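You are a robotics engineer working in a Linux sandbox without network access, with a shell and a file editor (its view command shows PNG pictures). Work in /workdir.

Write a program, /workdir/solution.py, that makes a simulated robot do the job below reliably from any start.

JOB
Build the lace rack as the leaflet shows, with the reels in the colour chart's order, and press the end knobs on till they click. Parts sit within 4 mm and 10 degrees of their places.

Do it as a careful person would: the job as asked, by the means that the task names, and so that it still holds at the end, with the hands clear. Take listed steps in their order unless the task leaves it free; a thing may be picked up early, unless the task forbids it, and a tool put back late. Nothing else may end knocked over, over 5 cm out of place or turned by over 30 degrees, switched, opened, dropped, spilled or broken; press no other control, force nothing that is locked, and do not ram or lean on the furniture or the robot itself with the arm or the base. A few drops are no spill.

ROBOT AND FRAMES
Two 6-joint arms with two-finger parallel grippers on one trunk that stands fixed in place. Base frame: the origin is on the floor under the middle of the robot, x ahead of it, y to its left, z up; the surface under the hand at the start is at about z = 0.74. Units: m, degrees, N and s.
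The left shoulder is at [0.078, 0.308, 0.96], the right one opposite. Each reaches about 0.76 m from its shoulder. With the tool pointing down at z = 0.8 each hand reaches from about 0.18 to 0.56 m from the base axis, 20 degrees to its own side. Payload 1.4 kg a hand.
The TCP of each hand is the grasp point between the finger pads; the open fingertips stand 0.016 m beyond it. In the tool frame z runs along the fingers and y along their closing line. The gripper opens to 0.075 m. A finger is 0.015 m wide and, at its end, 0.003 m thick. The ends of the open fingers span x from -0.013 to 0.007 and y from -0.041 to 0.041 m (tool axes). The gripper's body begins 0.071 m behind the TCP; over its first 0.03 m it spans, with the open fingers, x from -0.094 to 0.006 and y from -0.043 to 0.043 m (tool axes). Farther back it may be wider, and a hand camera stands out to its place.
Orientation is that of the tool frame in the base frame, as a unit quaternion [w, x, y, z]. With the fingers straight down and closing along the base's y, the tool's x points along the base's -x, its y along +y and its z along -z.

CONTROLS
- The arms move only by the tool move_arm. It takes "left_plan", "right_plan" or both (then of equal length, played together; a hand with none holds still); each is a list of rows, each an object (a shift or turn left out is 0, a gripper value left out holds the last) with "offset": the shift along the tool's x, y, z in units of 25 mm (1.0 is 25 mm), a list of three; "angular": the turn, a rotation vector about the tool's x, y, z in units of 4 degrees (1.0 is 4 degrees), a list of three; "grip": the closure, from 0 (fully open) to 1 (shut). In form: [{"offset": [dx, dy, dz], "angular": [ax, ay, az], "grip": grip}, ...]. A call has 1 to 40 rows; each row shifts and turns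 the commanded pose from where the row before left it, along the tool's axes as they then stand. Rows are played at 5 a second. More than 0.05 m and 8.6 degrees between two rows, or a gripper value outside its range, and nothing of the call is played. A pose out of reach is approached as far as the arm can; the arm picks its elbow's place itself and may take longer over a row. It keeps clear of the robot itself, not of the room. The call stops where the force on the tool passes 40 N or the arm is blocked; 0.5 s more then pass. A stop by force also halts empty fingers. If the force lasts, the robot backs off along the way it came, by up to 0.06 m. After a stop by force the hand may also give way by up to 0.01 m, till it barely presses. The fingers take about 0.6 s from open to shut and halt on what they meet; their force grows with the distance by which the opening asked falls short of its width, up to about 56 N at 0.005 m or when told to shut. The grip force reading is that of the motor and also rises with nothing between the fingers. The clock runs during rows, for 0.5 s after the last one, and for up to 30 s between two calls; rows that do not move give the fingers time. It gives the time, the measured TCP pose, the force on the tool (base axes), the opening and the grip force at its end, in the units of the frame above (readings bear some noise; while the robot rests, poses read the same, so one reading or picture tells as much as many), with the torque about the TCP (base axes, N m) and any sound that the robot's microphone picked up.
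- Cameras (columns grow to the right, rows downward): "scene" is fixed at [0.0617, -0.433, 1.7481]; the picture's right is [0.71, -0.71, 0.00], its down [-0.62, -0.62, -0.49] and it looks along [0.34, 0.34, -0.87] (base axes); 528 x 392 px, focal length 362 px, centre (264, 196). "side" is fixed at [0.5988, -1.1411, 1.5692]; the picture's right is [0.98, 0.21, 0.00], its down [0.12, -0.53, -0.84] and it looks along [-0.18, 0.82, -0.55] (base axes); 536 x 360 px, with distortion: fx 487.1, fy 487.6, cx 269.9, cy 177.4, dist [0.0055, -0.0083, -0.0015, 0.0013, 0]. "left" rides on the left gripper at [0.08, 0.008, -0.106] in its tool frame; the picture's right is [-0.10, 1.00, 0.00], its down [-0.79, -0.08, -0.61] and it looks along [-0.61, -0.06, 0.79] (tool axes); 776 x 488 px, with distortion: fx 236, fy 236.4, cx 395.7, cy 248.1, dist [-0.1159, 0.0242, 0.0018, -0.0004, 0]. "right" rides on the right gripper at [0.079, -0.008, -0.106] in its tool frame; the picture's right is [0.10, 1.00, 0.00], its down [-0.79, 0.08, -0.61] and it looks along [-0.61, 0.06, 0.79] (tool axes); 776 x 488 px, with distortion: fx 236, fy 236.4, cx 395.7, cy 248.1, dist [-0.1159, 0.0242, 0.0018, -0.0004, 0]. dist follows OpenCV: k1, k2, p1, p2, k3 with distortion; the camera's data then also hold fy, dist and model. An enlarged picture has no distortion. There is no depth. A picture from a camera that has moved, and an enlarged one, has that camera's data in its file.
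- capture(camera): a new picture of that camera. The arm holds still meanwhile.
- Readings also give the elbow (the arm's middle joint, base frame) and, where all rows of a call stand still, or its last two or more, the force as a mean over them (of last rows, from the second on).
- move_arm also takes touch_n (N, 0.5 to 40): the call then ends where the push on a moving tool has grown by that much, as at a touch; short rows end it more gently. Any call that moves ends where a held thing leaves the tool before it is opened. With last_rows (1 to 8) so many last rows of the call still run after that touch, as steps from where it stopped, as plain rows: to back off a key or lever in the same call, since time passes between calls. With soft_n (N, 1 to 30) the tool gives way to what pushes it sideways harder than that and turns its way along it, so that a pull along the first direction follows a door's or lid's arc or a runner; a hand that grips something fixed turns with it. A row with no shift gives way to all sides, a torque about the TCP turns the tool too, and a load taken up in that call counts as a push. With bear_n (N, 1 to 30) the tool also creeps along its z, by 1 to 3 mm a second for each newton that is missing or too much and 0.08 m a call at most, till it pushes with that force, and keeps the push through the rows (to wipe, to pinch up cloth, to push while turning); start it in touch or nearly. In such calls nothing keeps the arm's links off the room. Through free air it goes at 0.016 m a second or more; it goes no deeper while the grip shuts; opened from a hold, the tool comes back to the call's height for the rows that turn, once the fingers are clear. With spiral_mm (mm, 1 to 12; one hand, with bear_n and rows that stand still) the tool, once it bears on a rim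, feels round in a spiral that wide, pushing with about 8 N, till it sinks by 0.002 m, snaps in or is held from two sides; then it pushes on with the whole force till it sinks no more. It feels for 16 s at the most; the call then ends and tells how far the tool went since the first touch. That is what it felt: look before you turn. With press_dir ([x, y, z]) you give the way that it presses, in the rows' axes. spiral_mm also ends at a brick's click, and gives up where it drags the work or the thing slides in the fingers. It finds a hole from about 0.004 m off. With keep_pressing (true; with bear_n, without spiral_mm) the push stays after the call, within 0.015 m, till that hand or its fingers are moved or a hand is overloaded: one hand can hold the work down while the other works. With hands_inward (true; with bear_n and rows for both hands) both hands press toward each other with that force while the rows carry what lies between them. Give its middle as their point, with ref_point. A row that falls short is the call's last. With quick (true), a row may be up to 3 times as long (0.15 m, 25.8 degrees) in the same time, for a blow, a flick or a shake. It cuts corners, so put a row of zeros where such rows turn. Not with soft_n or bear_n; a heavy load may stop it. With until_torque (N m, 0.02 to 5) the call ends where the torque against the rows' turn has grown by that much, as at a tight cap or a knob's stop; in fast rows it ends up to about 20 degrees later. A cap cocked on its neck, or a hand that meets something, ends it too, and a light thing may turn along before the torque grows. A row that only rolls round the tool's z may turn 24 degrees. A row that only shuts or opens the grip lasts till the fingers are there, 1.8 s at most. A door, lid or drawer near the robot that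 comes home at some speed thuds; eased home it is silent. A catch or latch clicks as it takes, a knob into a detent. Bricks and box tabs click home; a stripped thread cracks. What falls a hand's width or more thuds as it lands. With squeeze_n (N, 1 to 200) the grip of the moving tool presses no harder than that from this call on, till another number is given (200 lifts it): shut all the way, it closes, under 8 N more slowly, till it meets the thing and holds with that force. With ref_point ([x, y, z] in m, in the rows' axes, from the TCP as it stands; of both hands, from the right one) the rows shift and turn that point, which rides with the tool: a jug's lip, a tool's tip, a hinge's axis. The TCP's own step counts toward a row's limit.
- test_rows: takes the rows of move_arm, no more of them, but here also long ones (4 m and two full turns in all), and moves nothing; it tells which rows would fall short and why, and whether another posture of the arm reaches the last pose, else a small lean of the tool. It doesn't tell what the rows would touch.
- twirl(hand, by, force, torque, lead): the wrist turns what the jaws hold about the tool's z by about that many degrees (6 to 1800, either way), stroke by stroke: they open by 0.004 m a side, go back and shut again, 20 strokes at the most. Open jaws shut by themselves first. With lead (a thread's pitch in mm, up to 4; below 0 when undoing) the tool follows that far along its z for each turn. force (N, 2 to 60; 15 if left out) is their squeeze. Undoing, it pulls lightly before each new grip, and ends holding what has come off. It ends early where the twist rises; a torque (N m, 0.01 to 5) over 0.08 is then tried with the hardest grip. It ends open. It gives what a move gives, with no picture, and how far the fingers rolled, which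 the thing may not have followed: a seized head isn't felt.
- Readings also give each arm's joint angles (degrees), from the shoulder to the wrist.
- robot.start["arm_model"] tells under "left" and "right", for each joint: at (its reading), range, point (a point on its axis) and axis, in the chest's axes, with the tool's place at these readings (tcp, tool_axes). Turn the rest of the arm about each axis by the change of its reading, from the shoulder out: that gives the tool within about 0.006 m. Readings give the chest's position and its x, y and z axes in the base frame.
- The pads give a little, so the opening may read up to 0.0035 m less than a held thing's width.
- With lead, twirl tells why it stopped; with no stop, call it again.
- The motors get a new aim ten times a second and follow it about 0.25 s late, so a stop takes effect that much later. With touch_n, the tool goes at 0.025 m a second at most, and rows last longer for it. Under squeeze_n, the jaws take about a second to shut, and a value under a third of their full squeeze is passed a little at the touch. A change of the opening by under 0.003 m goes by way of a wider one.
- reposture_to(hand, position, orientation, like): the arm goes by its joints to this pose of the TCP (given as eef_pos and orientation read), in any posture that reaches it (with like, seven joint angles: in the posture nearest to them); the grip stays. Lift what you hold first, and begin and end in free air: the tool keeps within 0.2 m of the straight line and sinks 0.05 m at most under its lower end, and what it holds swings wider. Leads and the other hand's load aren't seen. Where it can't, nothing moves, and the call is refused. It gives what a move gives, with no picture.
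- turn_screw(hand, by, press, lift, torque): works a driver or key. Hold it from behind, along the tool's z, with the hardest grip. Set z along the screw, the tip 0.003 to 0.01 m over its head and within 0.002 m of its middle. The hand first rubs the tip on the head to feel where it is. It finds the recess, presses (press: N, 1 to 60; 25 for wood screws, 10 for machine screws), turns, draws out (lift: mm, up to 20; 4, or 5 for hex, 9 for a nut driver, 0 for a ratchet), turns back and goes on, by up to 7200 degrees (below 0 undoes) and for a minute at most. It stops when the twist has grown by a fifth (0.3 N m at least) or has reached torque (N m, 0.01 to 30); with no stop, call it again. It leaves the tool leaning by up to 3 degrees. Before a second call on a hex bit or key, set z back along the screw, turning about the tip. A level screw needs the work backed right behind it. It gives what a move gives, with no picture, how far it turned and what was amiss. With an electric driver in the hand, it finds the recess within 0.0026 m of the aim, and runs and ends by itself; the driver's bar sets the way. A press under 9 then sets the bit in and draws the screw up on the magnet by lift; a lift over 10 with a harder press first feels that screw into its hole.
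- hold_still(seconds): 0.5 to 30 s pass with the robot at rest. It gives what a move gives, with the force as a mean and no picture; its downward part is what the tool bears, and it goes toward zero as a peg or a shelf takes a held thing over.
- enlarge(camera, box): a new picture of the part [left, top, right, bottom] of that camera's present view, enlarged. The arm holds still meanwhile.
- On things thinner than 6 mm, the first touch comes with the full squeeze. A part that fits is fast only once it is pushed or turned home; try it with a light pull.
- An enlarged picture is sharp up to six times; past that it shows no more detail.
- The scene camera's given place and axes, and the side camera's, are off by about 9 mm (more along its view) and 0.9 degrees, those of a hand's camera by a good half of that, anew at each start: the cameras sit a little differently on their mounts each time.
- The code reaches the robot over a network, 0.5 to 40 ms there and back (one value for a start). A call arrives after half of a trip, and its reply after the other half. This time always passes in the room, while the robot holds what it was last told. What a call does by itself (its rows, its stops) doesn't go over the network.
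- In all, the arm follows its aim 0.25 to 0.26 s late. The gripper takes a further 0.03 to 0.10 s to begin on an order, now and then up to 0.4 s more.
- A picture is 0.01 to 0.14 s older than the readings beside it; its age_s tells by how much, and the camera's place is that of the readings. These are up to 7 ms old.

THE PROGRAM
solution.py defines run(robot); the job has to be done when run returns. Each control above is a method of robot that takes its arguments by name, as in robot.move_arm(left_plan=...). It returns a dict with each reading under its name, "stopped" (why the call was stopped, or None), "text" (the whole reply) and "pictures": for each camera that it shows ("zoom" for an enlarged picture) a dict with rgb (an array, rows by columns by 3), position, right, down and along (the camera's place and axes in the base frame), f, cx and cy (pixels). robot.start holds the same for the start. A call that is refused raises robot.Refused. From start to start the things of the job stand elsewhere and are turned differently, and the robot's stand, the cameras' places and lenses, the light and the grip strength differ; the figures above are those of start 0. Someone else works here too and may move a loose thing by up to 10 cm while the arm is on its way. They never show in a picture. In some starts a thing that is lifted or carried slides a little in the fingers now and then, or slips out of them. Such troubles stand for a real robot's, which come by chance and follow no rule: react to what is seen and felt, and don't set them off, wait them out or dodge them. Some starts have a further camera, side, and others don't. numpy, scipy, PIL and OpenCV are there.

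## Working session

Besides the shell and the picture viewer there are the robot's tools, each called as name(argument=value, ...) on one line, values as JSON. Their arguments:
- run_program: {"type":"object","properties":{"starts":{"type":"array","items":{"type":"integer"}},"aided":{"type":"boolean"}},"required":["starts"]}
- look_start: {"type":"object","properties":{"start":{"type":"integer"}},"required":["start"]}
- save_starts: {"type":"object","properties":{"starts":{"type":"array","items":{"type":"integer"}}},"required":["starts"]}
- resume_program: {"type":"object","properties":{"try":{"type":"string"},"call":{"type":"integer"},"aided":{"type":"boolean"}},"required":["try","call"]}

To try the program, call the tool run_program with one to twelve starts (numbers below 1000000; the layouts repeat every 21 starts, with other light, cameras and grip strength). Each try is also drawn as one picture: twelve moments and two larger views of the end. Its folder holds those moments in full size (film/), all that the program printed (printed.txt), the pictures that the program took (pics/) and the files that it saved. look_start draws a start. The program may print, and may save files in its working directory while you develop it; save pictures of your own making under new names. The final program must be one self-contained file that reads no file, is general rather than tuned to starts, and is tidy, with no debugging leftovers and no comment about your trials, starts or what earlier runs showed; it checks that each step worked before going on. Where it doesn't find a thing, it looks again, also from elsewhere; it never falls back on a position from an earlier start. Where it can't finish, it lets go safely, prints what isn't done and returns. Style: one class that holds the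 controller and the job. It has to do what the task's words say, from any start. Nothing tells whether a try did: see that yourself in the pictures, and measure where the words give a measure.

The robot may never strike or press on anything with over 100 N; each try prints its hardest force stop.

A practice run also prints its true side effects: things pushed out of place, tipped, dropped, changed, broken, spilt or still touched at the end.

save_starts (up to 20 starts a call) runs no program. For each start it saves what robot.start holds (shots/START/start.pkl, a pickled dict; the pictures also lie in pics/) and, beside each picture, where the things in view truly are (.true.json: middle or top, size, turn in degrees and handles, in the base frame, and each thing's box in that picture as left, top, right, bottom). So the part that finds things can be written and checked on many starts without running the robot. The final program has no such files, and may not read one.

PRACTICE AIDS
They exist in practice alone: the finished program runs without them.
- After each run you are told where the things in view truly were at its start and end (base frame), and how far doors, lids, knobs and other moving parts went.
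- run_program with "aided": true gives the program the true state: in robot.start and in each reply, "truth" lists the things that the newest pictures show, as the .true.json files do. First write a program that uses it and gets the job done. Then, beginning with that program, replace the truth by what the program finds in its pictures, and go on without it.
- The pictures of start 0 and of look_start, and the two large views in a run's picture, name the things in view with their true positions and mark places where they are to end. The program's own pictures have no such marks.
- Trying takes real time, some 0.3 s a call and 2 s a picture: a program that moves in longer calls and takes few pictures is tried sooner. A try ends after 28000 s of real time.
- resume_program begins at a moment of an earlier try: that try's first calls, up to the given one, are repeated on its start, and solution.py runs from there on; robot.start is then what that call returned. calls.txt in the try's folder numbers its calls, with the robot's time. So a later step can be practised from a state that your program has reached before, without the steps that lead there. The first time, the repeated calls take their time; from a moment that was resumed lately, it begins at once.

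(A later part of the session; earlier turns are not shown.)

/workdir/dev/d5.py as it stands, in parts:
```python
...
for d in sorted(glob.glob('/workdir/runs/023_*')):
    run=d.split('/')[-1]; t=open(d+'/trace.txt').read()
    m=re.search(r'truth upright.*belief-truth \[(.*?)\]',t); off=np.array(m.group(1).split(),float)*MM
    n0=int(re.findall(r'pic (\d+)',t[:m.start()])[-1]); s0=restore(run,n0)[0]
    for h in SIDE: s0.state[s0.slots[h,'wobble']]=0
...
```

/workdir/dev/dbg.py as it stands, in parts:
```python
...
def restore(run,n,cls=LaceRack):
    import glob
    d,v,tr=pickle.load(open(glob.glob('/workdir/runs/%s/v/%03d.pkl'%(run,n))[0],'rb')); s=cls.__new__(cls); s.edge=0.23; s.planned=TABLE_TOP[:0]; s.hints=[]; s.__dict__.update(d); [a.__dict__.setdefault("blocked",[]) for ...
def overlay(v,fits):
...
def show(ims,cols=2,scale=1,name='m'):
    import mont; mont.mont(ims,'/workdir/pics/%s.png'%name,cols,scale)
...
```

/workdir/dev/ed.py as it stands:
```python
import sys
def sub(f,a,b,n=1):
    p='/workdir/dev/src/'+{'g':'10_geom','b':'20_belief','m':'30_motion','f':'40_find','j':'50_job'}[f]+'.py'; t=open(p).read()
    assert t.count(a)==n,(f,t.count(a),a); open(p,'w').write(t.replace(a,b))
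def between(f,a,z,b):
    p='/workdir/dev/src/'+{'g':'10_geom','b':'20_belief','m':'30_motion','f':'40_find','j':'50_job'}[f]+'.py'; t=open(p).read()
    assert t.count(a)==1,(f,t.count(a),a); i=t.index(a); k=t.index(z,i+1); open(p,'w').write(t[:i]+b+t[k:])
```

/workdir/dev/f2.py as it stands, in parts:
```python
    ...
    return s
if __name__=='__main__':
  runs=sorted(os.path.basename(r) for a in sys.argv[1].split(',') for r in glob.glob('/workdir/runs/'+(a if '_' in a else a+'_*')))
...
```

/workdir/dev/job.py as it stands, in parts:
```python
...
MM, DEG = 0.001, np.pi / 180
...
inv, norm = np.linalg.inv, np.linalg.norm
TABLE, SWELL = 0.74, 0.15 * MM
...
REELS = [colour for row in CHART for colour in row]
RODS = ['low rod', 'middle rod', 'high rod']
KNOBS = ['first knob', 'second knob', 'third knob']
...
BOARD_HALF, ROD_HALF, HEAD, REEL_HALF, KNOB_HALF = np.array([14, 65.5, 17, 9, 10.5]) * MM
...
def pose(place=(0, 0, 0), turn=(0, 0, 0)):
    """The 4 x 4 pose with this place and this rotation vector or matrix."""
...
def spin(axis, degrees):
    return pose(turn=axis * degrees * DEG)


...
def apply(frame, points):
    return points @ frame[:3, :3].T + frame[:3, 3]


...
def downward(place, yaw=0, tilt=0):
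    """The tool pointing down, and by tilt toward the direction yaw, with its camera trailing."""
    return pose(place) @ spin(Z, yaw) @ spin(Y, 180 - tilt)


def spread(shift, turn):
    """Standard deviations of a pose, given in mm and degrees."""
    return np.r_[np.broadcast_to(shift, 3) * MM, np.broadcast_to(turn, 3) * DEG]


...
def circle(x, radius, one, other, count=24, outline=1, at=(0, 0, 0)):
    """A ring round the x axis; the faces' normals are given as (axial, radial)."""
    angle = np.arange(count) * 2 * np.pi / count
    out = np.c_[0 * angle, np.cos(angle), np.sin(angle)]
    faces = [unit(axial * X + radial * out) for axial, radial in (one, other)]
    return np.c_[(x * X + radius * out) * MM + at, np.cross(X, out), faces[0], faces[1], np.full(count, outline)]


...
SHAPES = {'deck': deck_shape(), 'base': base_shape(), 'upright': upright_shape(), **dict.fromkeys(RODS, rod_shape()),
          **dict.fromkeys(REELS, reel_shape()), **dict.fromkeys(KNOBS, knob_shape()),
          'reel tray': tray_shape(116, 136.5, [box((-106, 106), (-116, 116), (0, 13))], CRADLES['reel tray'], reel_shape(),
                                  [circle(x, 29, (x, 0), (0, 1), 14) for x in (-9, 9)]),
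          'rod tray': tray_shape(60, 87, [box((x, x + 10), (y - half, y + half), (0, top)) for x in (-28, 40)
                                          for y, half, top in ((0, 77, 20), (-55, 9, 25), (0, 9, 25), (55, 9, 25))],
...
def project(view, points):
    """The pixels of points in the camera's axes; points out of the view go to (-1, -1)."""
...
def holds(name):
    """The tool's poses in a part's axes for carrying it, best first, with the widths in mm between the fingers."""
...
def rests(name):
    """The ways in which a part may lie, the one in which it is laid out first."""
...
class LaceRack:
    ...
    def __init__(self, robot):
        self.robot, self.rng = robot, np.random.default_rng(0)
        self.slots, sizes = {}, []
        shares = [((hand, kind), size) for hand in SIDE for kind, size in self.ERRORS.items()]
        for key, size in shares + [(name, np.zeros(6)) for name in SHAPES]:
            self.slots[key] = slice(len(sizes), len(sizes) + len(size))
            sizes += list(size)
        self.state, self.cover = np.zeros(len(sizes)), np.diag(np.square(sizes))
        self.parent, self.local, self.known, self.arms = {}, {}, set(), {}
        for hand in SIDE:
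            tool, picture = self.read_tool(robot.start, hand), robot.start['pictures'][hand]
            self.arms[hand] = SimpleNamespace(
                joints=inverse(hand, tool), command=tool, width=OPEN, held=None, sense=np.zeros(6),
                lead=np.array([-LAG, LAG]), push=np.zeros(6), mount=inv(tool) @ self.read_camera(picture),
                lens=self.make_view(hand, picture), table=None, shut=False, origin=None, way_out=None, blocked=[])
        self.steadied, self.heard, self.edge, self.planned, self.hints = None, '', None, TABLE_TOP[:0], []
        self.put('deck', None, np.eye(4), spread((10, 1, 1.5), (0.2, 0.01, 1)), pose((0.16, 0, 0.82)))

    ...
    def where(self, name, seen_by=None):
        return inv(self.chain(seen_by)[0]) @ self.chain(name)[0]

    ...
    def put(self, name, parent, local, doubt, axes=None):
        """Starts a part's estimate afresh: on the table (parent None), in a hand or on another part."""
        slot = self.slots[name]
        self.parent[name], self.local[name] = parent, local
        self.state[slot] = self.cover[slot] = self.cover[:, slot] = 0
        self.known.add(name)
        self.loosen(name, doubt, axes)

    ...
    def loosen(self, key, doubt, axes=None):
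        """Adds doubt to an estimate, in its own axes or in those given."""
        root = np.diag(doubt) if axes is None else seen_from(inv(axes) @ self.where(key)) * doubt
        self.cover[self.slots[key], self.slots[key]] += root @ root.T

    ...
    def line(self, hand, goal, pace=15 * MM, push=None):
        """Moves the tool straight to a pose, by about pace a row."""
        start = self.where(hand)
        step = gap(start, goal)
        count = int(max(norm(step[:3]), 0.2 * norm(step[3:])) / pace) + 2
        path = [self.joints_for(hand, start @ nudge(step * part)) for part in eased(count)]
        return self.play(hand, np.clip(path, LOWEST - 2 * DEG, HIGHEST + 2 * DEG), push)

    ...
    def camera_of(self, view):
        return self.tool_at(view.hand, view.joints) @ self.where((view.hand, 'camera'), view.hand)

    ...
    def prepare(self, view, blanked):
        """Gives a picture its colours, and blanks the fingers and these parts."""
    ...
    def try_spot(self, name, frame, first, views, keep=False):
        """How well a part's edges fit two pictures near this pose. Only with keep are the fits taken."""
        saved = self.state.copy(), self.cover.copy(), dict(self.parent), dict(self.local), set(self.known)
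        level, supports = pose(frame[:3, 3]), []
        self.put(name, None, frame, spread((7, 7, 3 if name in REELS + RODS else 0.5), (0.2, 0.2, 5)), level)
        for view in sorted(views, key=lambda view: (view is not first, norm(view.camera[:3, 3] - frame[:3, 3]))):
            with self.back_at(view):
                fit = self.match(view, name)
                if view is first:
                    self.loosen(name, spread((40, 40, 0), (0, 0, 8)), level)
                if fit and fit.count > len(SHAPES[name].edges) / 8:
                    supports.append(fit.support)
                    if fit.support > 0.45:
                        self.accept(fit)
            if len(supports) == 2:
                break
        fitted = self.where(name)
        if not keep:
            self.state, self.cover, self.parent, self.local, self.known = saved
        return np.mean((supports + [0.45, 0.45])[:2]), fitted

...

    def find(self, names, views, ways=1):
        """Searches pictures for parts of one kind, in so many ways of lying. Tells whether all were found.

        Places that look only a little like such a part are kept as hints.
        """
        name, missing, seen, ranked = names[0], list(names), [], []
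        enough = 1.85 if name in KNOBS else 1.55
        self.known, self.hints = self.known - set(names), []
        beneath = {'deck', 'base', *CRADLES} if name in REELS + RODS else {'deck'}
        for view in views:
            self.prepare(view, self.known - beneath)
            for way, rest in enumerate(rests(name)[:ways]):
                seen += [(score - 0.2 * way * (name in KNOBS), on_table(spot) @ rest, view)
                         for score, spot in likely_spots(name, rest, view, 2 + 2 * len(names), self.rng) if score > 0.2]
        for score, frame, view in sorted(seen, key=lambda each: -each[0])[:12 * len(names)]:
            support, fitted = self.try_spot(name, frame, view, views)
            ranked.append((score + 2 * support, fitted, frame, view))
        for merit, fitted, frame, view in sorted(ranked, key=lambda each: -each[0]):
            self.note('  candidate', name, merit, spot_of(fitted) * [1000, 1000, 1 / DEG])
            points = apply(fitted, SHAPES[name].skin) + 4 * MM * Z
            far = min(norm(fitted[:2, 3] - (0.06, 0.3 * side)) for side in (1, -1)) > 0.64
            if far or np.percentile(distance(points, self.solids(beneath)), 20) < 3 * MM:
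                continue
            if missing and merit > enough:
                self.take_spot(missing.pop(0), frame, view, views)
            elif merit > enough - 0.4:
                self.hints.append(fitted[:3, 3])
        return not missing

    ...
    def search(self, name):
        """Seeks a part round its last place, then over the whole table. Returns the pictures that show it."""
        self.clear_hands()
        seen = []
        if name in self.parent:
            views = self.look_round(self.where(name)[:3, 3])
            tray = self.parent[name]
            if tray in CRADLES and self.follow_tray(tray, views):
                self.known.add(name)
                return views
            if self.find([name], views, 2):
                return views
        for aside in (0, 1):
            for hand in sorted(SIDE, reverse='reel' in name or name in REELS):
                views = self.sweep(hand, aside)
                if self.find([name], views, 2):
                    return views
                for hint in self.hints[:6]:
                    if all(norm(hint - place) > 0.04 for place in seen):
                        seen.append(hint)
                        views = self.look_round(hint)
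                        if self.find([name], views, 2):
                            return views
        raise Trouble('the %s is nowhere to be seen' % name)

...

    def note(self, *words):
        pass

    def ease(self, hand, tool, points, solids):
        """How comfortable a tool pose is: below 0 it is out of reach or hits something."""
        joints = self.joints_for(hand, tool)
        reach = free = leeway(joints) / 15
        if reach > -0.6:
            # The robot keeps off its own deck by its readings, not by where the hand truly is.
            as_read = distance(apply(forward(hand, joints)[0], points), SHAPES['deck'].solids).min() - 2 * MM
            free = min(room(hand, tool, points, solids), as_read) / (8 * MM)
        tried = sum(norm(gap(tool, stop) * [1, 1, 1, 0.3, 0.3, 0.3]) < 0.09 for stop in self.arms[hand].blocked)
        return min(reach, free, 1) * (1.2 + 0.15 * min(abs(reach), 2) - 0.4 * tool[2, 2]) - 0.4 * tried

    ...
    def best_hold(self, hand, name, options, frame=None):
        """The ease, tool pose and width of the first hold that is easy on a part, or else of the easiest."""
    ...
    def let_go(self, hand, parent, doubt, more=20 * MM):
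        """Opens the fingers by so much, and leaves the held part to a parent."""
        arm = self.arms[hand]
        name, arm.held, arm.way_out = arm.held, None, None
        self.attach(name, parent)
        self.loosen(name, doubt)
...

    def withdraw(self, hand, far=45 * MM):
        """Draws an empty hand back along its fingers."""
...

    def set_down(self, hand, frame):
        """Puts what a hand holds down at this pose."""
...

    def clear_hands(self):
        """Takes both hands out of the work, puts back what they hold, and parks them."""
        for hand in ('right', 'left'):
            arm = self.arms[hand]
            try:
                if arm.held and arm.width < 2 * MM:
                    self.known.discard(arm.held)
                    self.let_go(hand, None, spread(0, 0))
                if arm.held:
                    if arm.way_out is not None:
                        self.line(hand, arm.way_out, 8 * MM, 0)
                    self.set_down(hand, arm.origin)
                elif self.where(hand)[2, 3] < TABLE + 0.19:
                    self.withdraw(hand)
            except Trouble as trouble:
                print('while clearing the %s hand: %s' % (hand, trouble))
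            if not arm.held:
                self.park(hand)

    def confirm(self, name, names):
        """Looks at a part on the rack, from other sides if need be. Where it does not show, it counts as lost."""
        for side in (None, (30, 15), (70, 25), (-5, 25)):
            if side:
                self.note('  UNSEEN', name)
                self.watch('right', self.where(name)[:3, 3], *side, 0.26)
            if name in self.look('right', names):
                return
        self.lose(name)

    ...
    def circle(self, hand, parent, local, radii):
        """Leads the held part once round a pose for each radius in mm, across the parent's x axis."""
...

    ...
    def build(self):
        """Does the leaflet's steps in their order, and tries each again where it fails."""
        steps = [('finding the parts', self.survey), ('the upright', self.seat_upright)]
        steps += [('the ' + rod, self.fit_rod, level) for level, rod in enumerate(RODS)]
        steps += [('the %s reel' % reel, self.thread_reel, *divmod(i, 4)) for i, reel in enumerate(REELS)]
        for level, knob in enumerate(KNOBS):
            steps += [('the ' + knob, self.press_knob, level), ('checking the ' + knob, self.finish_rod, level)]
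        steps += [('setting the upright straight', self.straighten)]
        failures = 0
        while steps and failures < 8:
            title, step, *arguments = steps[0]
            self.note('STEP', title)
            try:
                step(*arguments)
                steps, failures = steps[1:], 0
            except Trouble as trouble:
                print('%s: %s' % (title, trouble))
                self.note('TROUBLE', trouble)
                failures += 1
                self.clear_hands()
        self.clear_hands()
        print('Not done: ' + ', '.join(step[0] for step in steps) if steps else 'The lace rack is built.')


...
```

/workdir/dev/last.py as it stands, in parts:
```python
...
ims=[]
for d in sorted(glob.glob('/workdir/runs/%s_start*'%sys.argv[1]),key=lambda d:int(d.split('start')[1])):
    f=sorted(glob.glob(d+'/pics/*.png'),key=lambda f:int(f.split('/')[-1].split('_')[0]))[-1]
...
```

View /workdir/pics/m.png

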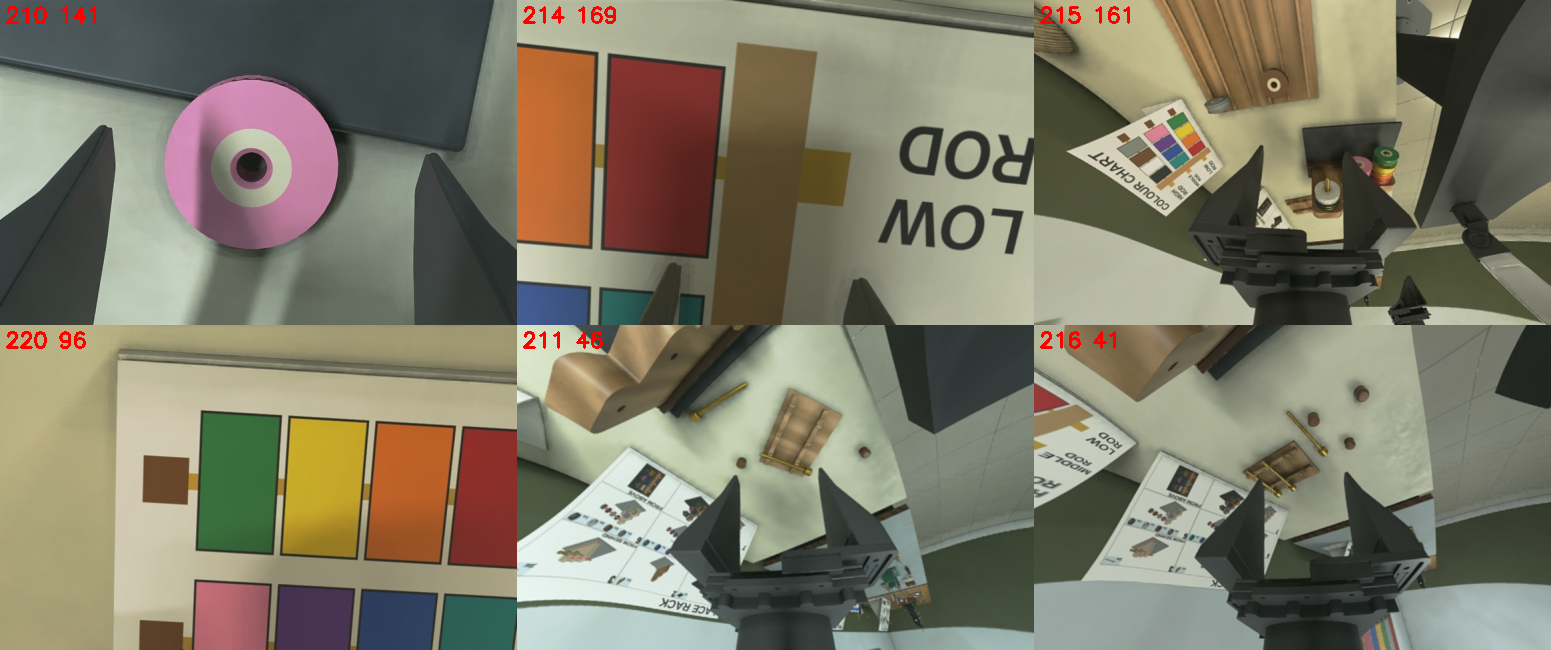

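```bash
cd /workdir/dev; sed -n '/^def fit_edges/,/^# ------/p' src/10_geom.py; sed -n '/^def likeness/,/^def /p' src/10_geom.py; grep -n "^FINISH\|^TINTS" -A3 src/10_geom.py | cut -c1-200; sed -n '/^def reel_shape/,/^def /p;/^def tray_shape/,/^def /p' src/10_geom.py
```

```text
def fit_edges(view, model, placed, prior, solids, rng):
    """Moves a model, placed in the camera's axes with this covariance, onto the picture's edges.

    A seventh unknown is how much thicker the part looks than its model, so that this is not taken for nearness.
    """
    root, z, reach = np.linalg.cholesky(prior), np.zeros(7), None
    own = model.filled + [0, 0, 0, 0.7 * MM]
    while True:
        frame = placed @ nudge(root @ z[:6])
        eye = inv(frame)[:3, 3]
        edges = np.vstack([model.edges, numbered([e for each in model.cylinders for e in flanks(*each, eye)], 1000)])
        sight = eye - edges[:, :3]
        one, other = (edges[:, 6:9] * sight).sum(1) > 0, (edges[:, 9:12] * sight).sum(1) > 0
        edges = edges[(one | other) & ((edges[:, 12] == 0) | (one != other))]
        swell = unit(edges[:, 6:9] + edges[:, 9:12]) * SWELL
        points = apply(frame, edges[:, :3] + z[6] * swell)
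        pixels, ahead = project(view, points), project(view, points + 1e-5 * edges[:, 3:6] @ frame[:3, :3].T)
        shown = (pixels[:, 0] > 0) & (ahead[:, 0] > 0)
        if solids is not None:
            shown &= ~hidden(edges[:, :3], eye, own) & ~hidden(apply(frame, edges[:, :3]), np.zeros(3), solids)
        if shown.sum() < 10:
            return None
        edges, points, pixels = edges[shown], points[shown], pixels[shown]
        normals = unit(ahead[shown] - pixels)[:, ::-1] * [1, -1]
        pull = np.stack([((project(view, points + 1e-6 * axis) - pixels) * normals).sum(1) * 1e6
                         for axis in frame[:3, :3].T], 1).clip(-1e5, 1e5)
        rates = np.c_[np.c_[pull, np.cross(edges[:, :3], pull)] @ root, (pull * swell[shown]).sum(1)]
        finest = max(0.6, 0.15 * MM * view.fx / np.median(points[:, 2]))
        reach = reach or np.clip(3 * np.percentile(norm(rates, axis=1), 80), 8 * finest, 90)
        offsets, weights = steps_across(view, pixels, normals, reach)
        trials = rng.normal(size=(500, 7)) * rng.uniform(0.3, 1.4, (500, 1))
        trials *= np.minimum(1, rng.uniform(0.2, 0.9, (500, 1)) * reach / np.abs(trials @ rates.T).max(1, keepdims=True))
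        misses = offsets[::2] - (trials @ rates[::2].T)[..., None]
        starts = [np.zeros(7), *trials[np.argsort(-(weights[::2] / (1 + (8 * misses / reach) ** 2)).max(2).sum(1))[:6]]]
        widths = np.geomspace(max(reach / 5, 1.4 * finest), max(reach / 16, finest), 7)
        fit = max((fit_steps(rates, offsets, weights, -z, start, widths) for start in starts), key=lambda f: f.score)
        if reach <= 4 * finest:
            break
        z, reach = z + fit.z, max(reach / 2.5, 4 * finest)
    # Each edge may lie a little off the model as a whole, so that thin parts tell little about their distance.
    slack = np.c_[2 * rates[:, 6], (edges[:, 13:] == np.unique(edges[:, 13])) * (SWELL * view.fx / points[:, 2:])]
    none = np.zeros(slack.shape[1])
    fit = fit_steps(np.c_[rates, slack], offsets, weights, np.r_[-z, none], np.r_[fit.z, none], [finest] * 3)
    fat = (z[6] + fit.z[6] + 2 * fit.z[7]) * SWELL / MM  # dev
    z, both, back = (z + fit.z[:7])[:6], fit.information, inv(root)
    information = both[:6, :6] - both[:6, 6:] @ np.linalg.solve(both[6:, 6:] + np.eye(len(none) + 1), both[6:, :6])
    return SimpleNamespace(pose=placed @ nudge(root @ z), information=back.T @ information @ back, pull=back.T @ z,
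                           surprise=norm(z), support=fit.support.mean(), count=len(pixels),
                           debug=(pixels, fit.support, edges[:, 13], slack @ fit.z[7:] * points[:, 2] / view.fx / MM, fat))


def tints(rgb):
    logs = np.log(rgb.astype(np.float32) + 4)
    return np.stack([logs[..., 0] - logs[..., 1], logs[..., 2] - logs[..., 1], logs.mean(-1)], -1)


def likeness(seen, colours):
    """How surely each pixel has one of these colours rather than the table's, from 0 to 1."""
    alike = 0
    for colour in colours:
        tint = np.array(TINTS[colour], np.float32)
        play = 0.05 + 0.22 * norm(tint[:2])
        alike = np.maximum(alike, np.exp(-0.5 * np.square((seen - tint) / np.float32([play, play, 0.3])).sum(-1)))
    table = np.exp(-0.5 * np.square((seen - np.float32([0, 0, -0.15])) / np.float32([0.04, 0.04, 0.3])).sum(-1))
    return alike / (alike + table + 0.1)


def on_table(spot):
    """The pose of a spot (x, y, yaw) on the table."""
    return pose((spot[0], spot[1], TABLE), Z * spot[2])


def above(frame, height):
    """A part's pose lifted by so much; next to the robot's deck it is also drawn out from under that."""
    return pose(height * (Z + X * np.clip((0.25 - frame[0, 3]) / 0.04, 0, 1))) @ frame


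def approach(frame, grasp, height):
    """The tool's pose so high over a grasp on a part, with the part still midway between the fingers' planes."""
    tool, lift = frame @ grasp, above(frame, height)[:3, 3] - frame[:3, 3]
    return pose(lift - tool[:3, 1] * (lift @ tool[:3, 1])) @ tool


def opening(width):
    """How wide the fingers open to take a thing of this width."""
    return min(width + 20 * MM, 2.8 * width, OPEN)


def turns(name):
    """The turns that leave a part as it is."""
    if name in ('base', 'upright'):
        return [np.eye(4)]
    rolls = [spin(X, angle) for angle in range(0, 360, 10)]
    return rolls + [spin(Z, 180) @ roll for roll in rolls if name in REELS]


def holds(name):
    """The tool's poses in a part's axes for carrying it, best first, with the widths in mm between the fingers."""
    if name == 'base':
        return [(downward((SLOT, 0, WALL - MM), yaw, tilt), 53) for tilt in (0, 15, -15, 25) for yaw in (90, -90)]
    if name == 'upright':
        return [(downward((0, 10 * MM, 121 * MM), 90, tilt), 28) for tilt in (15, 28, 40)]
    if name in RODS:
        return [(downward((13 * MM, 0, 9 * MM), 180, tilt), 8) for tilt in (-20, -10)]
    if name in REELS:
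        return [(downward(28 * MM * Z, 90) @ pose(3 * MM * X), 18), (spin(Y, 125) @ pose(-14 * MM * Z), 58)]
    return [(spin(Y, 90 + lean) @ pose(-11.5 * MM * Z), 22) for lean in (0, -20, -35, -45, 20, 38, 42)]


PRESSING_HOLDS = [(pose(-14 * MM * X) @ spin(Y, 123), 22)]


def rests(name):
    """The ways in which a part may lie, the one in which it is laid out first."""
    if name in RODS:
        return [pose(24 * MM * Z), pose(7 * MM * Z) @ spin(Y, 3)]
    if name in REELS:
        return [pose(34 * MM * Z), pose(REEL_HALF * Z) @ spin(Y, 90)]
    if name in KNOBS:
        return [pose(KNOB_HALF * Z) @ spin(Y, angle) for angle in (90, 0)]
    return [np.eye(4)]


def likely_spots(name, rest, view, count, rng):
    """The spots at which a part's silhouette best covers its colour in a picture, with their scores."""
    solids, corners = moved(SHAPES[name].filled, rest), apply(rest, SHAPES[name].edges[:, :3])
    size = np.ptp(corners, axis=0).max()
    margin = np.clip(size / 12, 8 * MM, 18 * MM)
    cloud = rng.uniform(corners.min(0) - margin, corners.max(0) + margin, (6000, 3))
    depth = distance(cloud, solids)
    probes = np.stack([cloud[depth < -MM][:48], cloud[(depth > margin / 3) & (depth < margin)][:48]], 1).reshape(-1, 3)
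    eyes = [[0.35 * np.array([np.cos(a) * np.cos(e), np.sin(a) * np.cos(e), np.sin(e)])
             for e in np.arange(5, 90, 10) * DEG] for a in np.arange(0, 360, 15) * DEG]
    covered = np.array([[hidden(3 * probes - 2 * eye, eye, solids) for eye in row] for row in eyes])
    chart = np.where(view.free, likeness(view.tints, FINISH[name]), -1)

    def sample(points):
        pixels = np.rint(project(view, apply(inv(view.camera), points))).astype(int)
        return np.where(pixels[..., 0] > 0, chart[pixels[..., 1], pixels[..., 0]], -1)

    def score(spots, used):
        place = np.c_[spots[:, :2], np.full(len(spots), TABLE)]
        flat = np.exp(1j * spots[:, 2:]) * (probes[:used, 0] + 1j * probes[:used, 1])
        values = sample(place[:, None] + np.stack([flat.real, flat.imag, 0 * flat.real + probes[:used, 2]], -1))
        eye = unit(view.camera[:3, 3] - place)
        around = np.rint((np.arctan2(eye[:, 1], eye[:, 0]) - spots[:, 2]) / (15 * DEG)).astype(int) % 24
        inside = covered[around, (np.arcsin(eye[:, 2]) / (10 * DEG)).astype(int).clip(0, 8), :used]
        inside, outside = inside & (values >= 0), ~inside & (values >= 0)
        return ((values * inside).sum(1) / (inside.sum(1) + 0.1 * used)
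                - ((values * outside).sum(1) + 0.01 * used) / (outside.sum(1) + 0.03 * used))

    grid = lattice(np.arange(120, 780, 4), np.arange(-720, 780, 4), [TABLE / MM + corners[:, 2].mean() / MM])
    grid = grid[norm(grid[:, :2] - view.camera[:2, 3], axis=1) < 0.42]
    middle = sample(grid)
    best = np.argsort(-middle * rng.uniform(0.4, 1, len(grid)))[:min(1500, (middle > 0.4).sum())]
    yaws = np.arange(0, 360, 360 if abs(rest[2, 0]) > 0.9 else 6 if size > 0.1 else 20) * DEG
    spots = np.c_[np.repeat(grid[best, :2], len(yaws), 0), np.tile(yaws, len(best))]
    for used, kept in ((12, 8000), (32, 2500), (96, 1000)):
        spots = spots[np.argsort(-score(spots, used))[:kept]]
    found = []
    while len(spots) and len(found) < count:
        spot, scale = spots[0], np.array([margin, margin, 3 * margin / size]) / 2
        for shrink in (1, 0.5, 0.25):
            near = np.vstack([spot, spot + rng.normal(size=(80, 3)) * scale * shrink])
            scores = score(near, 96)
            spot = near[np.argmax(scores)]
        found.append((scores.max(), spot))
        other_way = np.cos(spots[:, 2] - spots[0, 2]) < 0.7 if size > 0.1 else False
        spots = spots[(norm(spots[:, :2] - spots[0, :2], axis=1) > max(size / 4, 25 * MM)) | other_way]
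    return found


# ---------------------------------------------------------------- the base's way over the table
def likeness(seen, colours):
    """How surely each pixel has one of these colours rather than the table's, from 0 to 1."""
    alike = 0
    for colour in colours:
        tint = np.array(TINTS[colour], np.float32)
        play = 0.05 + 0.22 * norm(tint[:2])
        alike = np.maximum(alike, np.exp(-0.5 * np.square((seen - tint) / np.float32([play, play, 0.3])).sum(-1)))
    table = np.exp(-0.5 * np.square((seen - np.float32([0, 0, -0.15])) / np.float32([0.04, 0.04, 0.3])).sum(-1))
    return alike / (alike + table + 0.1)


def on_table(spot):
37:TINTS = {'slate': (-0.07, 0.12, -1.0), 'walnut': (0.24, -0.15, -0.75), 'oak': (0.19, -0.2, -0.65),
38-         'brass': (0.18, -0.55, -0.4), 'red': (0.74, 0.05, -0.8), 'orange': (0.5, -0.34, -0.42),
39-         'yellow': (0.13, -0.83, -0.38), 'green': (-0.48, -0.22, -0.8), 'teal': (-0.67, 0.15, -0.67),
40-         'blue': (-0.27, 0.6, -0.75), 'purple': (0.25, 0.62, -0.74), 'pink': (0.44, 0.31, -0.3),
--
43:FINISH = {'base': ['slate', 'walnut'], 'upright': ['oak'], **dict.fromkeys(RODS, ['brass']),
44-          **dict.fromkeys(KNOBS, ['walnut']), **{reel: [reel] for reel in REELS},
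45-          'reel tray': ['oak'] + REELS, 'rod tray': ['oak', 'brass']}
46-
--
373:FINISHED_RACK = np.array([box((-80, 66), (y - 38, y + 38), (0, z + 42)) for _, y, z in HOLES / MM])
374-
375-
376-def distance(points, solids):
def reel_shape():
    edges, cylinders = turned([(-9, 29), (-7.8, 29), (-7.8, 27.6), (7.8, 27.6), (7.8, 29), (9, 29)], 40)
    for side in (1, -1):
        face = (side, 0)
        edges += [circle(side * 9, 13.5, face, face, 20, 0), circle(side * 9, 7, face, (0, -1), 16)]
    return shape(edges[:2] + edges[4:], [drum(-9, 9, 27)], hoops((-9, 9), 29, 12), cylinders, 0.3)


def tray_shape(length, width, rails, cradles, content, marks):
def tray_shape(length, width, rails, cradles, content, marks):
    """A board of these half sizes with rails, and with a content's solids and some of its edges in each cradle."""
    edges = [np.c_[mark[:, :3] + cradle, mark[:, 3:]] for cradle in cradles for mark in marks]
    for out, along, half, span in ((X, Y, length, width), (-X, Y, length, width), (Y, X, width, length),
                                   (-Y, X, width, length)):
        for z, other in ((6, Z), (0, -Z)):
            edges.append(straight(out * half - along * span + z * Z, out * half + along * span + z * Z, out, other,
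                                  int(span / 4)))
    return shape(edges, [box((-length, length), (-width, width), (0, 6)), *rails], rim(length, width),
                 contents=[moved(each, pose(cradle)) for cradle in cradles for each in content.solids])


def deck_shape():
```

```bash
cd /workdir/dev; cat > fall.py <<'E'
"""offline: the first look round after each injected drop"""
from dbg import *
import re,sys,time
def events(tag='029'):
    for d in sorted(glob.glob('/workdir/runs/%s_start*'%tag)):
        t=open(d+'/trace.txt').read().split('\n')
        for i,l in enumerate(t):
            m=re.search(r'INJECT (.*) (left|right) \d+ \d+ \[.*\] ([\d.]+)',l)
            if m and float(m.group(3))<0.002:
                n=max([int(x) for x in re.findall(r' pic (\d+)','\n'.join(t[:i]))])
                yield d.split('/')[-1],m.group(1),n
def setup(run,n):
    s,v,_=restore(run,n+3,Off); s.verbose=False; s.arms['left'].lens.rgb=s.arms['right'].lens.rgb=np.zeros((488,776,3),np.uint8)
    return s,[restore(run,k)[1] for k in (n+1,n+2,n+3)]
if __name__=='__main__':
    ims=[]
    for run,name,n in events():
        if not any(k in name or (k=='reel' and name in REELS) for k in sys.argv[1].split(',')): continue
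        s,views=setup(run,n); cands=[]; s.note=lambda *w: cands.append(w[2:]) if 'candidate' in w[0] else None
        t=time.time(); ok=s.find([name],views,3); T=s.where(name); out='%s %-10s %s %.0fs '%(run[-3:],name,ok,time.time()-t)+' '.join('%.2f(%.0f,%.0f)'%(c[0],*c[1][:2]) for c in cands[:3])
        v=views[1]
        if ok:
            hand='right' if name in REELS else 'left'
            for a in s.arms.values(): a.blocked=[]
            e,g,w=s.best_hold(hand,name,holds(name)); out+=' | at %s axis %s ease %.2f w %.0f'%(T[:3,3]/MM,np.round(T[:3,0]*10)/10,e,w/MM)
        print(out)
        c=T[:3,3] if ok else np.r_[cands[0][1][:2]*MM,TABLE] if cands else T[:3,3]
        for v in views[:2]:
            cam=inv(s.camera_of(v)); p=project(v,apply(cam,c[None]))[0].astype(int); r=55
            im=cv2.resize(cv2.copyMakeBorder(v.rgb,r,r,r,r,0)[p[1]:p[1]+2*r,p[0]:p[0]+2*r],(220,220),interpolation=cv2.INTER_CUBIC)
            if ok:
                for q in project(v,apply(cam@T,SHAPES[name].edges[::2,:3])): cv2.circle(im,tuple(int(x) for x in (q-p+r+0.5)*2-0.5),0,(0,255,255),-1)
            cv2.putText(im,run[-3:]+name,(3,14),0,0.45,(255,0,0),1); ims.append(im)
    show(ims,6)
E
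python3 build.py; PYTHONPATH=.:$PYTHONPATH python3 fall.py reel,rod
```

```text
210 pink       False 5s 1.22(441,-64) 1.21(440,-60) 1.20(781,-224)
211 middle rod True 6s 2.11(426,199) 2.03(427,200) 2.00(422,202) | at [426.1 199.1 745.5] axis [-1.   0.2 -0.1] ease -0.67 w 8
212 low rod    True 6s 1.75(396,258) 1.71(399,264) 1.70(397,259) | at [396.5 258.2 761.9] axis [ 0. -1. -0.] ease 1.76 w 8
212 blue       True 4s 2.15(357,-251) 2.14(357,-251) 2.08(358,-251) | at [ 357.3 -250.8  775.2] axis [0.1 1.  0. ] ease 1.89 w 18
212 brown      True 5s 1.63(301,42) 1.41(536,10) 1.34(531,45) | at [301.1  41.7 773.4] axis [-1.   0.3  0. ] ease -1.57 w 58Traceback (most recent call last):
  File "/workdir/dev/fall.py", line 30, in <module>
    im=cv2.resize(cv2.copyMakeBorder(v.rgb,r,r,r,r,0)[p[1]:p[1]+2*r,p[0]:p[0]+2*r],(220,220),interpolation=cv2.INTER_CUBIC)
cv2.error: OpenCV(4.12.0) /io/opencv/modules/imgproc/src/resize.cpp:4208: error: (-215:Assertion failed) !ssize.empty() in function 'resize'
```

```bash
cd /workdir/dev; cat > /tmp/e.py <<'E'
from ed import *
sub('b',"self.parent, self.local, self.known, self.arms = {}, {}, set(), {}","self.parent, self.local, self.known, self.fallen, self.arms = {}, {}, set(), set(), {}")
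sub('g',"""        return [pose(34 * MM * Z), pose(REEL_HALF * Z) @ spin(Y, 90)]
""","""        return [pose(height * MM * Z) @ spin(Y, angle) for height, angle in ((34, 0), (9, 90), (22, 90), (20, 63), (30, 35))]
""")
sub('f',"""        self.put(name, None, frame, spread((7, 7, 3 if name in REELS + RODS else 0.5), (0.2, 0.2, 5)), level)
""","""        self.put(name, None, frame, spread((7, 7, 3 if name in REELS + RODS else 0.5), (0.2, 0.2, 5)), level)
        if name in self.fallen:
            self.loosen(name, spread((0, 0, 5), 3 if name in RODS else 9), level)
""")
sub('f',"""        enough = 1.85 if name in KNOBS else 1.55
""","""        enough = 1.85 if name in KNOBS + REELS else 1.55
""")
sub('f',"if name in REELS + RODS else {'deck'}","if name in {*REELS, *RODS, *self.fallen} else {'deck'}")
sub('f',"[:12 * len(names)]:","[:(12 + 12 * (name in self.fallen)) * len(names)]:")
E
PYTHONPATH=.:$PYTHONPATH python3 /tmp/e.py
sed -i 's/s.hints=\[\]; s.__dict__/s.hints=[]; s.fallen=set(); s.__dict__/' dbg.py
sed -i 's/ok=s.find(\[name\],views,3)/s.fallen={name}; ok=s.find([name],views,9)/; s/\[0\].astype(int); r=55/[0].astype(int).clip(0,[775,487]); r=55/' fall.py
python3 build.py; PYTHONPATH=.:$PYTHONPATH python3 fall.py reel
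```

```text
210 pink       True 9s 2.16(450,-66) 2.11(450,-66) 2.07(451,-66) | at [450.3 -65.6 757.6] axis [-0.   0.3 -1. ] ease -0.69 w 58
212 blue       True 8s 2.15(357,-251) 2.15(357,-251) 2.09(358,-251) | at [ 357.2 -250.6  775.9] axis [0.1 1.  0. ] ease 1.89 w 18
212 brown      False 9s 1.83(511,-5) 1.67(253,-696) 1.60(442,-244)
214 red        True 8s 1.99(329,-13) 1.94(329,-14) 1.85(329,-14) | at [329.3 -14.1 778.4] axis [ 0. -1.  0.] ease 1.50 w 18
214 brown      False 9s 1.68(317,-131) 1.63(666,-138) 1.57(527,-114)
215 brown      False 9s 1.58(495,97) 1.52(488,-175) 1.51(640,-186)
218 teal       True 8s 2.08(389,-155) 2.06(389,-155) 2.05(389,-155) | at [ 389.1 -154.5  750.5] axis [-0. -0. -1.] ease 0.13 w 58
218 purple     True 8s 2.02(435,-205) 2.00(434,-205) 2.00(435,-204) | at [ 435.5 -205.3  759.8] axis [ 0.1 -0.  -1. ] ease -0.28 w 58
219 green      True 7s 2.20(267,-465) 2.12(266,-464) 2.12(267,-465) | at [ 267.1 -464.8  777. ] axis [ 0.2  1.  -0. ] ease 1.90 w 18
220 green      False 8s 1.72(621,-426) 1.67(386,-215) 1.57(602,-423)
221 red        True 7s 2.01(453,-248) 1.97(453,-247) 1.96(454,-247) | at [ 453.2 -248.2  775. ] axis [-0.  1.  0.] ease 1.89 w 18
```

View /workdir/pics/m.png

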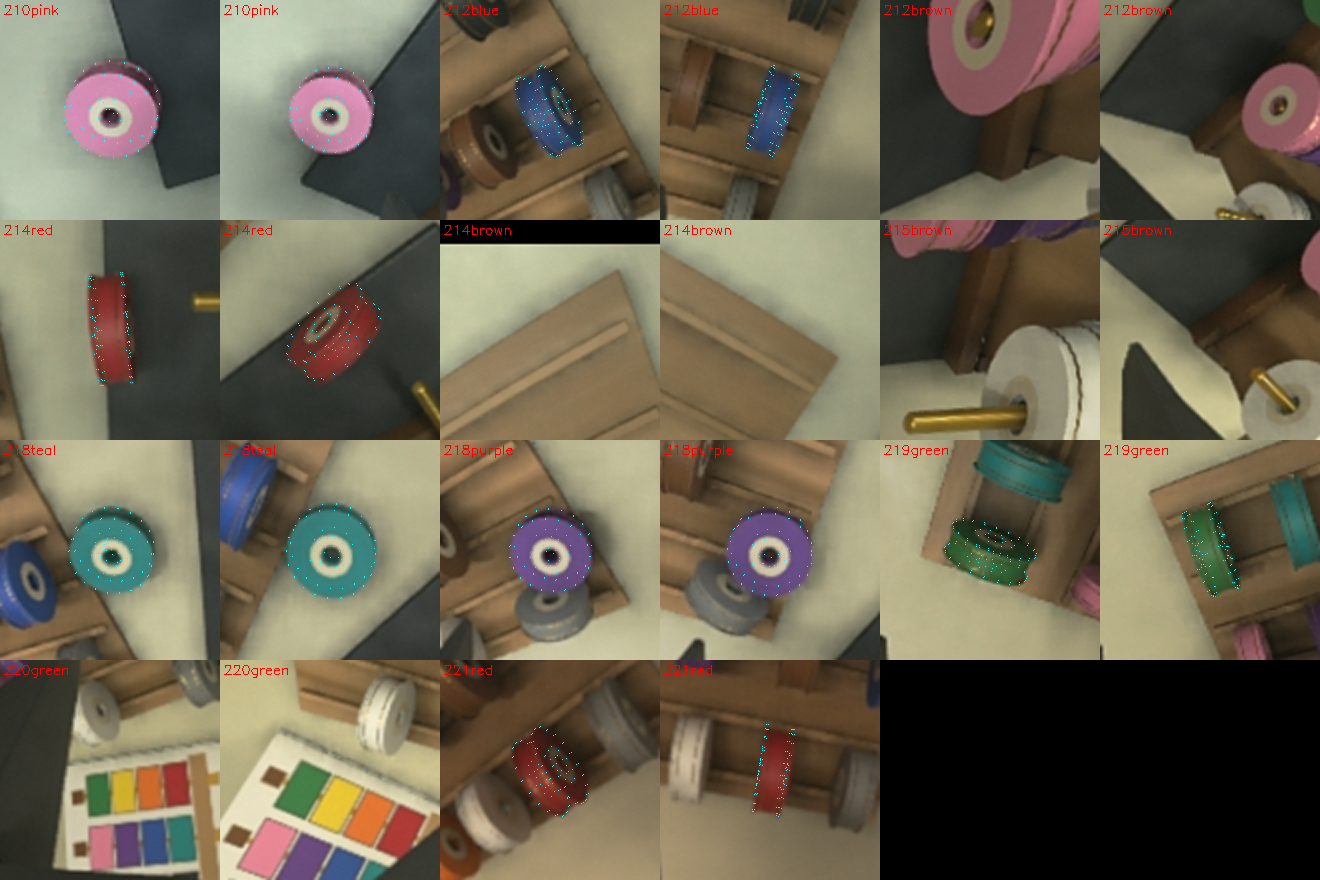

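```bash
cd /workdir/dev; cat > /tmp/e.py <<'E'
from ed import *
sub('b',"self.parent, self.local, self.known, self.fallen, self.arms = {}, {}, set(), set(), {}","self.parent, self.local, self.known, self.fallen, self.arms = {}, {}, set(), {}, {}")
sub('f',"""        for view in views:
            self.prepare(view, self.known - beneath)
""","""        for view in views:
            self.prepare(view, self.known - beneath)
            if name in self.fallen:
                seen.append((0.7, self.fallen[name], view))
""")
sub('f',"""        Places that look only a little like such a part are kept as hints.
""","""        Places that look only a little like such a part are kept as hints. A part that has slipped from the fingers
        may lean on something, or be back where it was taken from.
""")
sub('f',"""    def find(self, names, views, ways=1):
        \"\"\"Searches pictures for parts of one kind, in so many ways of lying. Tells whether all were found.
""","""    def find(self, names, views, upset=False):
        \"\"\"Searches pictures for parts of one kind, which may have been upset. Tells whether all were found.
""")
sub('f',"rests(name)[:ways]","rests(name)[:None if upset else 1]")
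sub('f',"views, 2)","views, upset=True)",3)
sub('g',"""        return [(downward((13 * MM, 0, 9 * MM), 180, tilt), 8) for tilt in (-20, -10)]
""","""        return [(downward((13 * MM, 0, high * MM), 180, tilt), 8) for high, tilt in ((9, -20), (9, -10), (12.5, -10))]
""")
between('j',"    def clear_hands(self):","    def confirm(",'''    def clear_hand(self, hand):
        """Takes a hand out of the work, and puts back what it holds."""
        arm = self.arms[hand]
        if arm.held and arm.width < 2 * MM:
            self.fallen[arm.held] = arm.origin
            self.known.discard(arm.held)
            self.let_go(hand, None, spread(0, 0))
        if arm.held:
            if arm.way_out is not None:
                self.line(hand, arm.way_out, 8 * MM, 0)
            self.set_down(hand, arm.origin)
        elif self.where(hand)[2, 3] < TABLE + 0.19:
            self.withdraw(hand)

    def clear_hands(self):
        """Clears both hands, and parks those that are empty."""
        for hand in ('right', 'left'):
            self.attempt('clearing the %s hand' % hand, self.clear_hand, hand)
            if not self.arms[hand].held:
                self.attempt('parking the %s hand' % hand, self.park, hand)

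''')
sub('j',"""    def note(self, *words):
        pass
""","""    def note(self, *words):
        pass

    def attempt(self, title, step, *arguments):
        \"\"\"Does a step and tells whether it worked. If not, it prints why.\"\"\"
        try:
            step(*arguments)
        except (Trouble, self.robot.Refused) as trouble:
            print('%s: %s' % (title, trouble))
            self.note('TROUBLE', title, trouble)
            return False
        return True
""")
sub('j',"""            title, step, *arguments = steps[0]
            self.note('STEP', title)
            try:
                step(*arguments)
                steps, failures = steps[1:], 0
            except Trouble as trouble:
                print('%s: %s' % (title, trouble))
                self.note('TROUBLE', trouble)
                failures += 1
""","""            self.note('STEP', steps[0][0])
            if self.attempt(*steps[0]):
                steps, failures = steps[1:], 0
            else:
                failures += 1
""")
E
cat ed.py; PYTHONPATH=.:$PYTHONPATH python3 /tmp/e.py
sed -i 's/s.fallen=set()/s.fallen={}/' dbg.py
sed -i "s/s.fallen={name}; ok=s.find(\[name\],views,9)/s.fallen={name:s.arms['right' if name in REELS else 'left'].origin}; ok=s.find([name],views,True)/" fall.py
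python3 build.py; PYTHONPATH=.:$PYTHONPATH python3 fall.py rod,knob,brown,upright
```

```text
import sys
def sub(f,a,b,n=1):
    p='/workdir/dev/src/'+{'g':'10_geom','b':'20_belief','m':'30_motion','f':'40_find','j':'50_job'}[f]+'.py'; t=open(p).read()
    assert t.count(a)==n,(f,t.count(a),a); open(p,'w').write(t.replace(a,b))
def between(f,a,z,b):
    p='/workdir/dev/src/'+{'g':'10_geom','b':'20_belief','m':'30_motion','f':'40_find','j':'50_job'}[f]+'.py'; t=open(p).read()
    assert t.count(a)==1,(f,t.count(a),a); i=t.index(a); k=t.index(z,i+1); open(p,'w').write(t[:i]+b+t[k:])
210 upright    True 7s 2.32(449,446) 2.27(449,447) 2.24(449,447) | at [449.4 445.8 739.8] axis [-0. -1. -0.] ease 1.86 w 28
211 middle rod True 8s 2.14(426,200) 2.12(426,199) 2.04(427,200) | at [425.6 199.8 748.1] axis [-1.   0.2 -0. ] ease 0.81 w 8
212 low rod    True 8s 2.09(396,258) 2.07(396,258) 2.01(396,263) | at [396.4 258.4 761.6] axis [ 0. -1. -0.] ease 1.76 w 8
212 brown      False 10s 1.89(512,-5) 1.82(511,-5) 1.62(442,-244)
212 third knob False 6s 1.81(414,-495) 1.67(313,93) 1.65(409,-487)
213 upright    False 6s 1.30(455,-154) 1.20(384,228) 1.15(464,160)
214 middle rod True 7s 2.41(414,272) 2.36(413,272) 2.29(414,272) | at [413.6 272.1 747.2] axis [ 0. -1. -0.] ease 0.57 w 8
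214 brown      True 9s 2.22(443,-181) 2.21(443,-181) 2.13(443,-181) | at [ 443.  -180.8  776.3] axis [-0. -1. -0.] ease 1.89 w 18
215 brown      False 9s 1.54(495,96) 1.53(633,-184) 1.52(627,-183)
216 upright    True 6s 2.40(465,589) 2.36(465,589) 2.35(465,589) | at [464.9 588.8 740.9] axis [-0.4 -0.9 -0. ] ease 1.72 w 28
216 low rod    True 7s 2.24(464,334) 2.23(465,334) 2.23(465,334) | at [463.9 334.  749.2] axis [-0. -1. -0.] ease -0.96 w 8
217 upright    False 6s 1.13(378,95) 1.13(485,17) 1.10(489,44)
218 middle rod True 9s 1.84(483,236) 1.79(476,227) 1.74(541,306) | at [483.2 236.2 745.2] axis [ 0. -1. -0.] ease -0.57 w 8
219 low rod    True 7s 2.00(242,194) 1.88(241,193) 1.85(241,193) | at [245.2 196.3 757.1] axis [ 0.4 -0.9 -0. ] ease -0.31 w 8
219 first knob False 5s 1.97(370,152) 1.73(366,147) 1.68(317,93)
221 middle rod True 9s 2.05(471,328) 2.03(472,328) 2.02(471,328) | at [471.1 328.2 760.8] axis [ 0. -1.  0.] ease 1.60 w 8
221 third knob False 6s 1.62(634,-95) 1.58(656,-3) 1.57(313,127)
```

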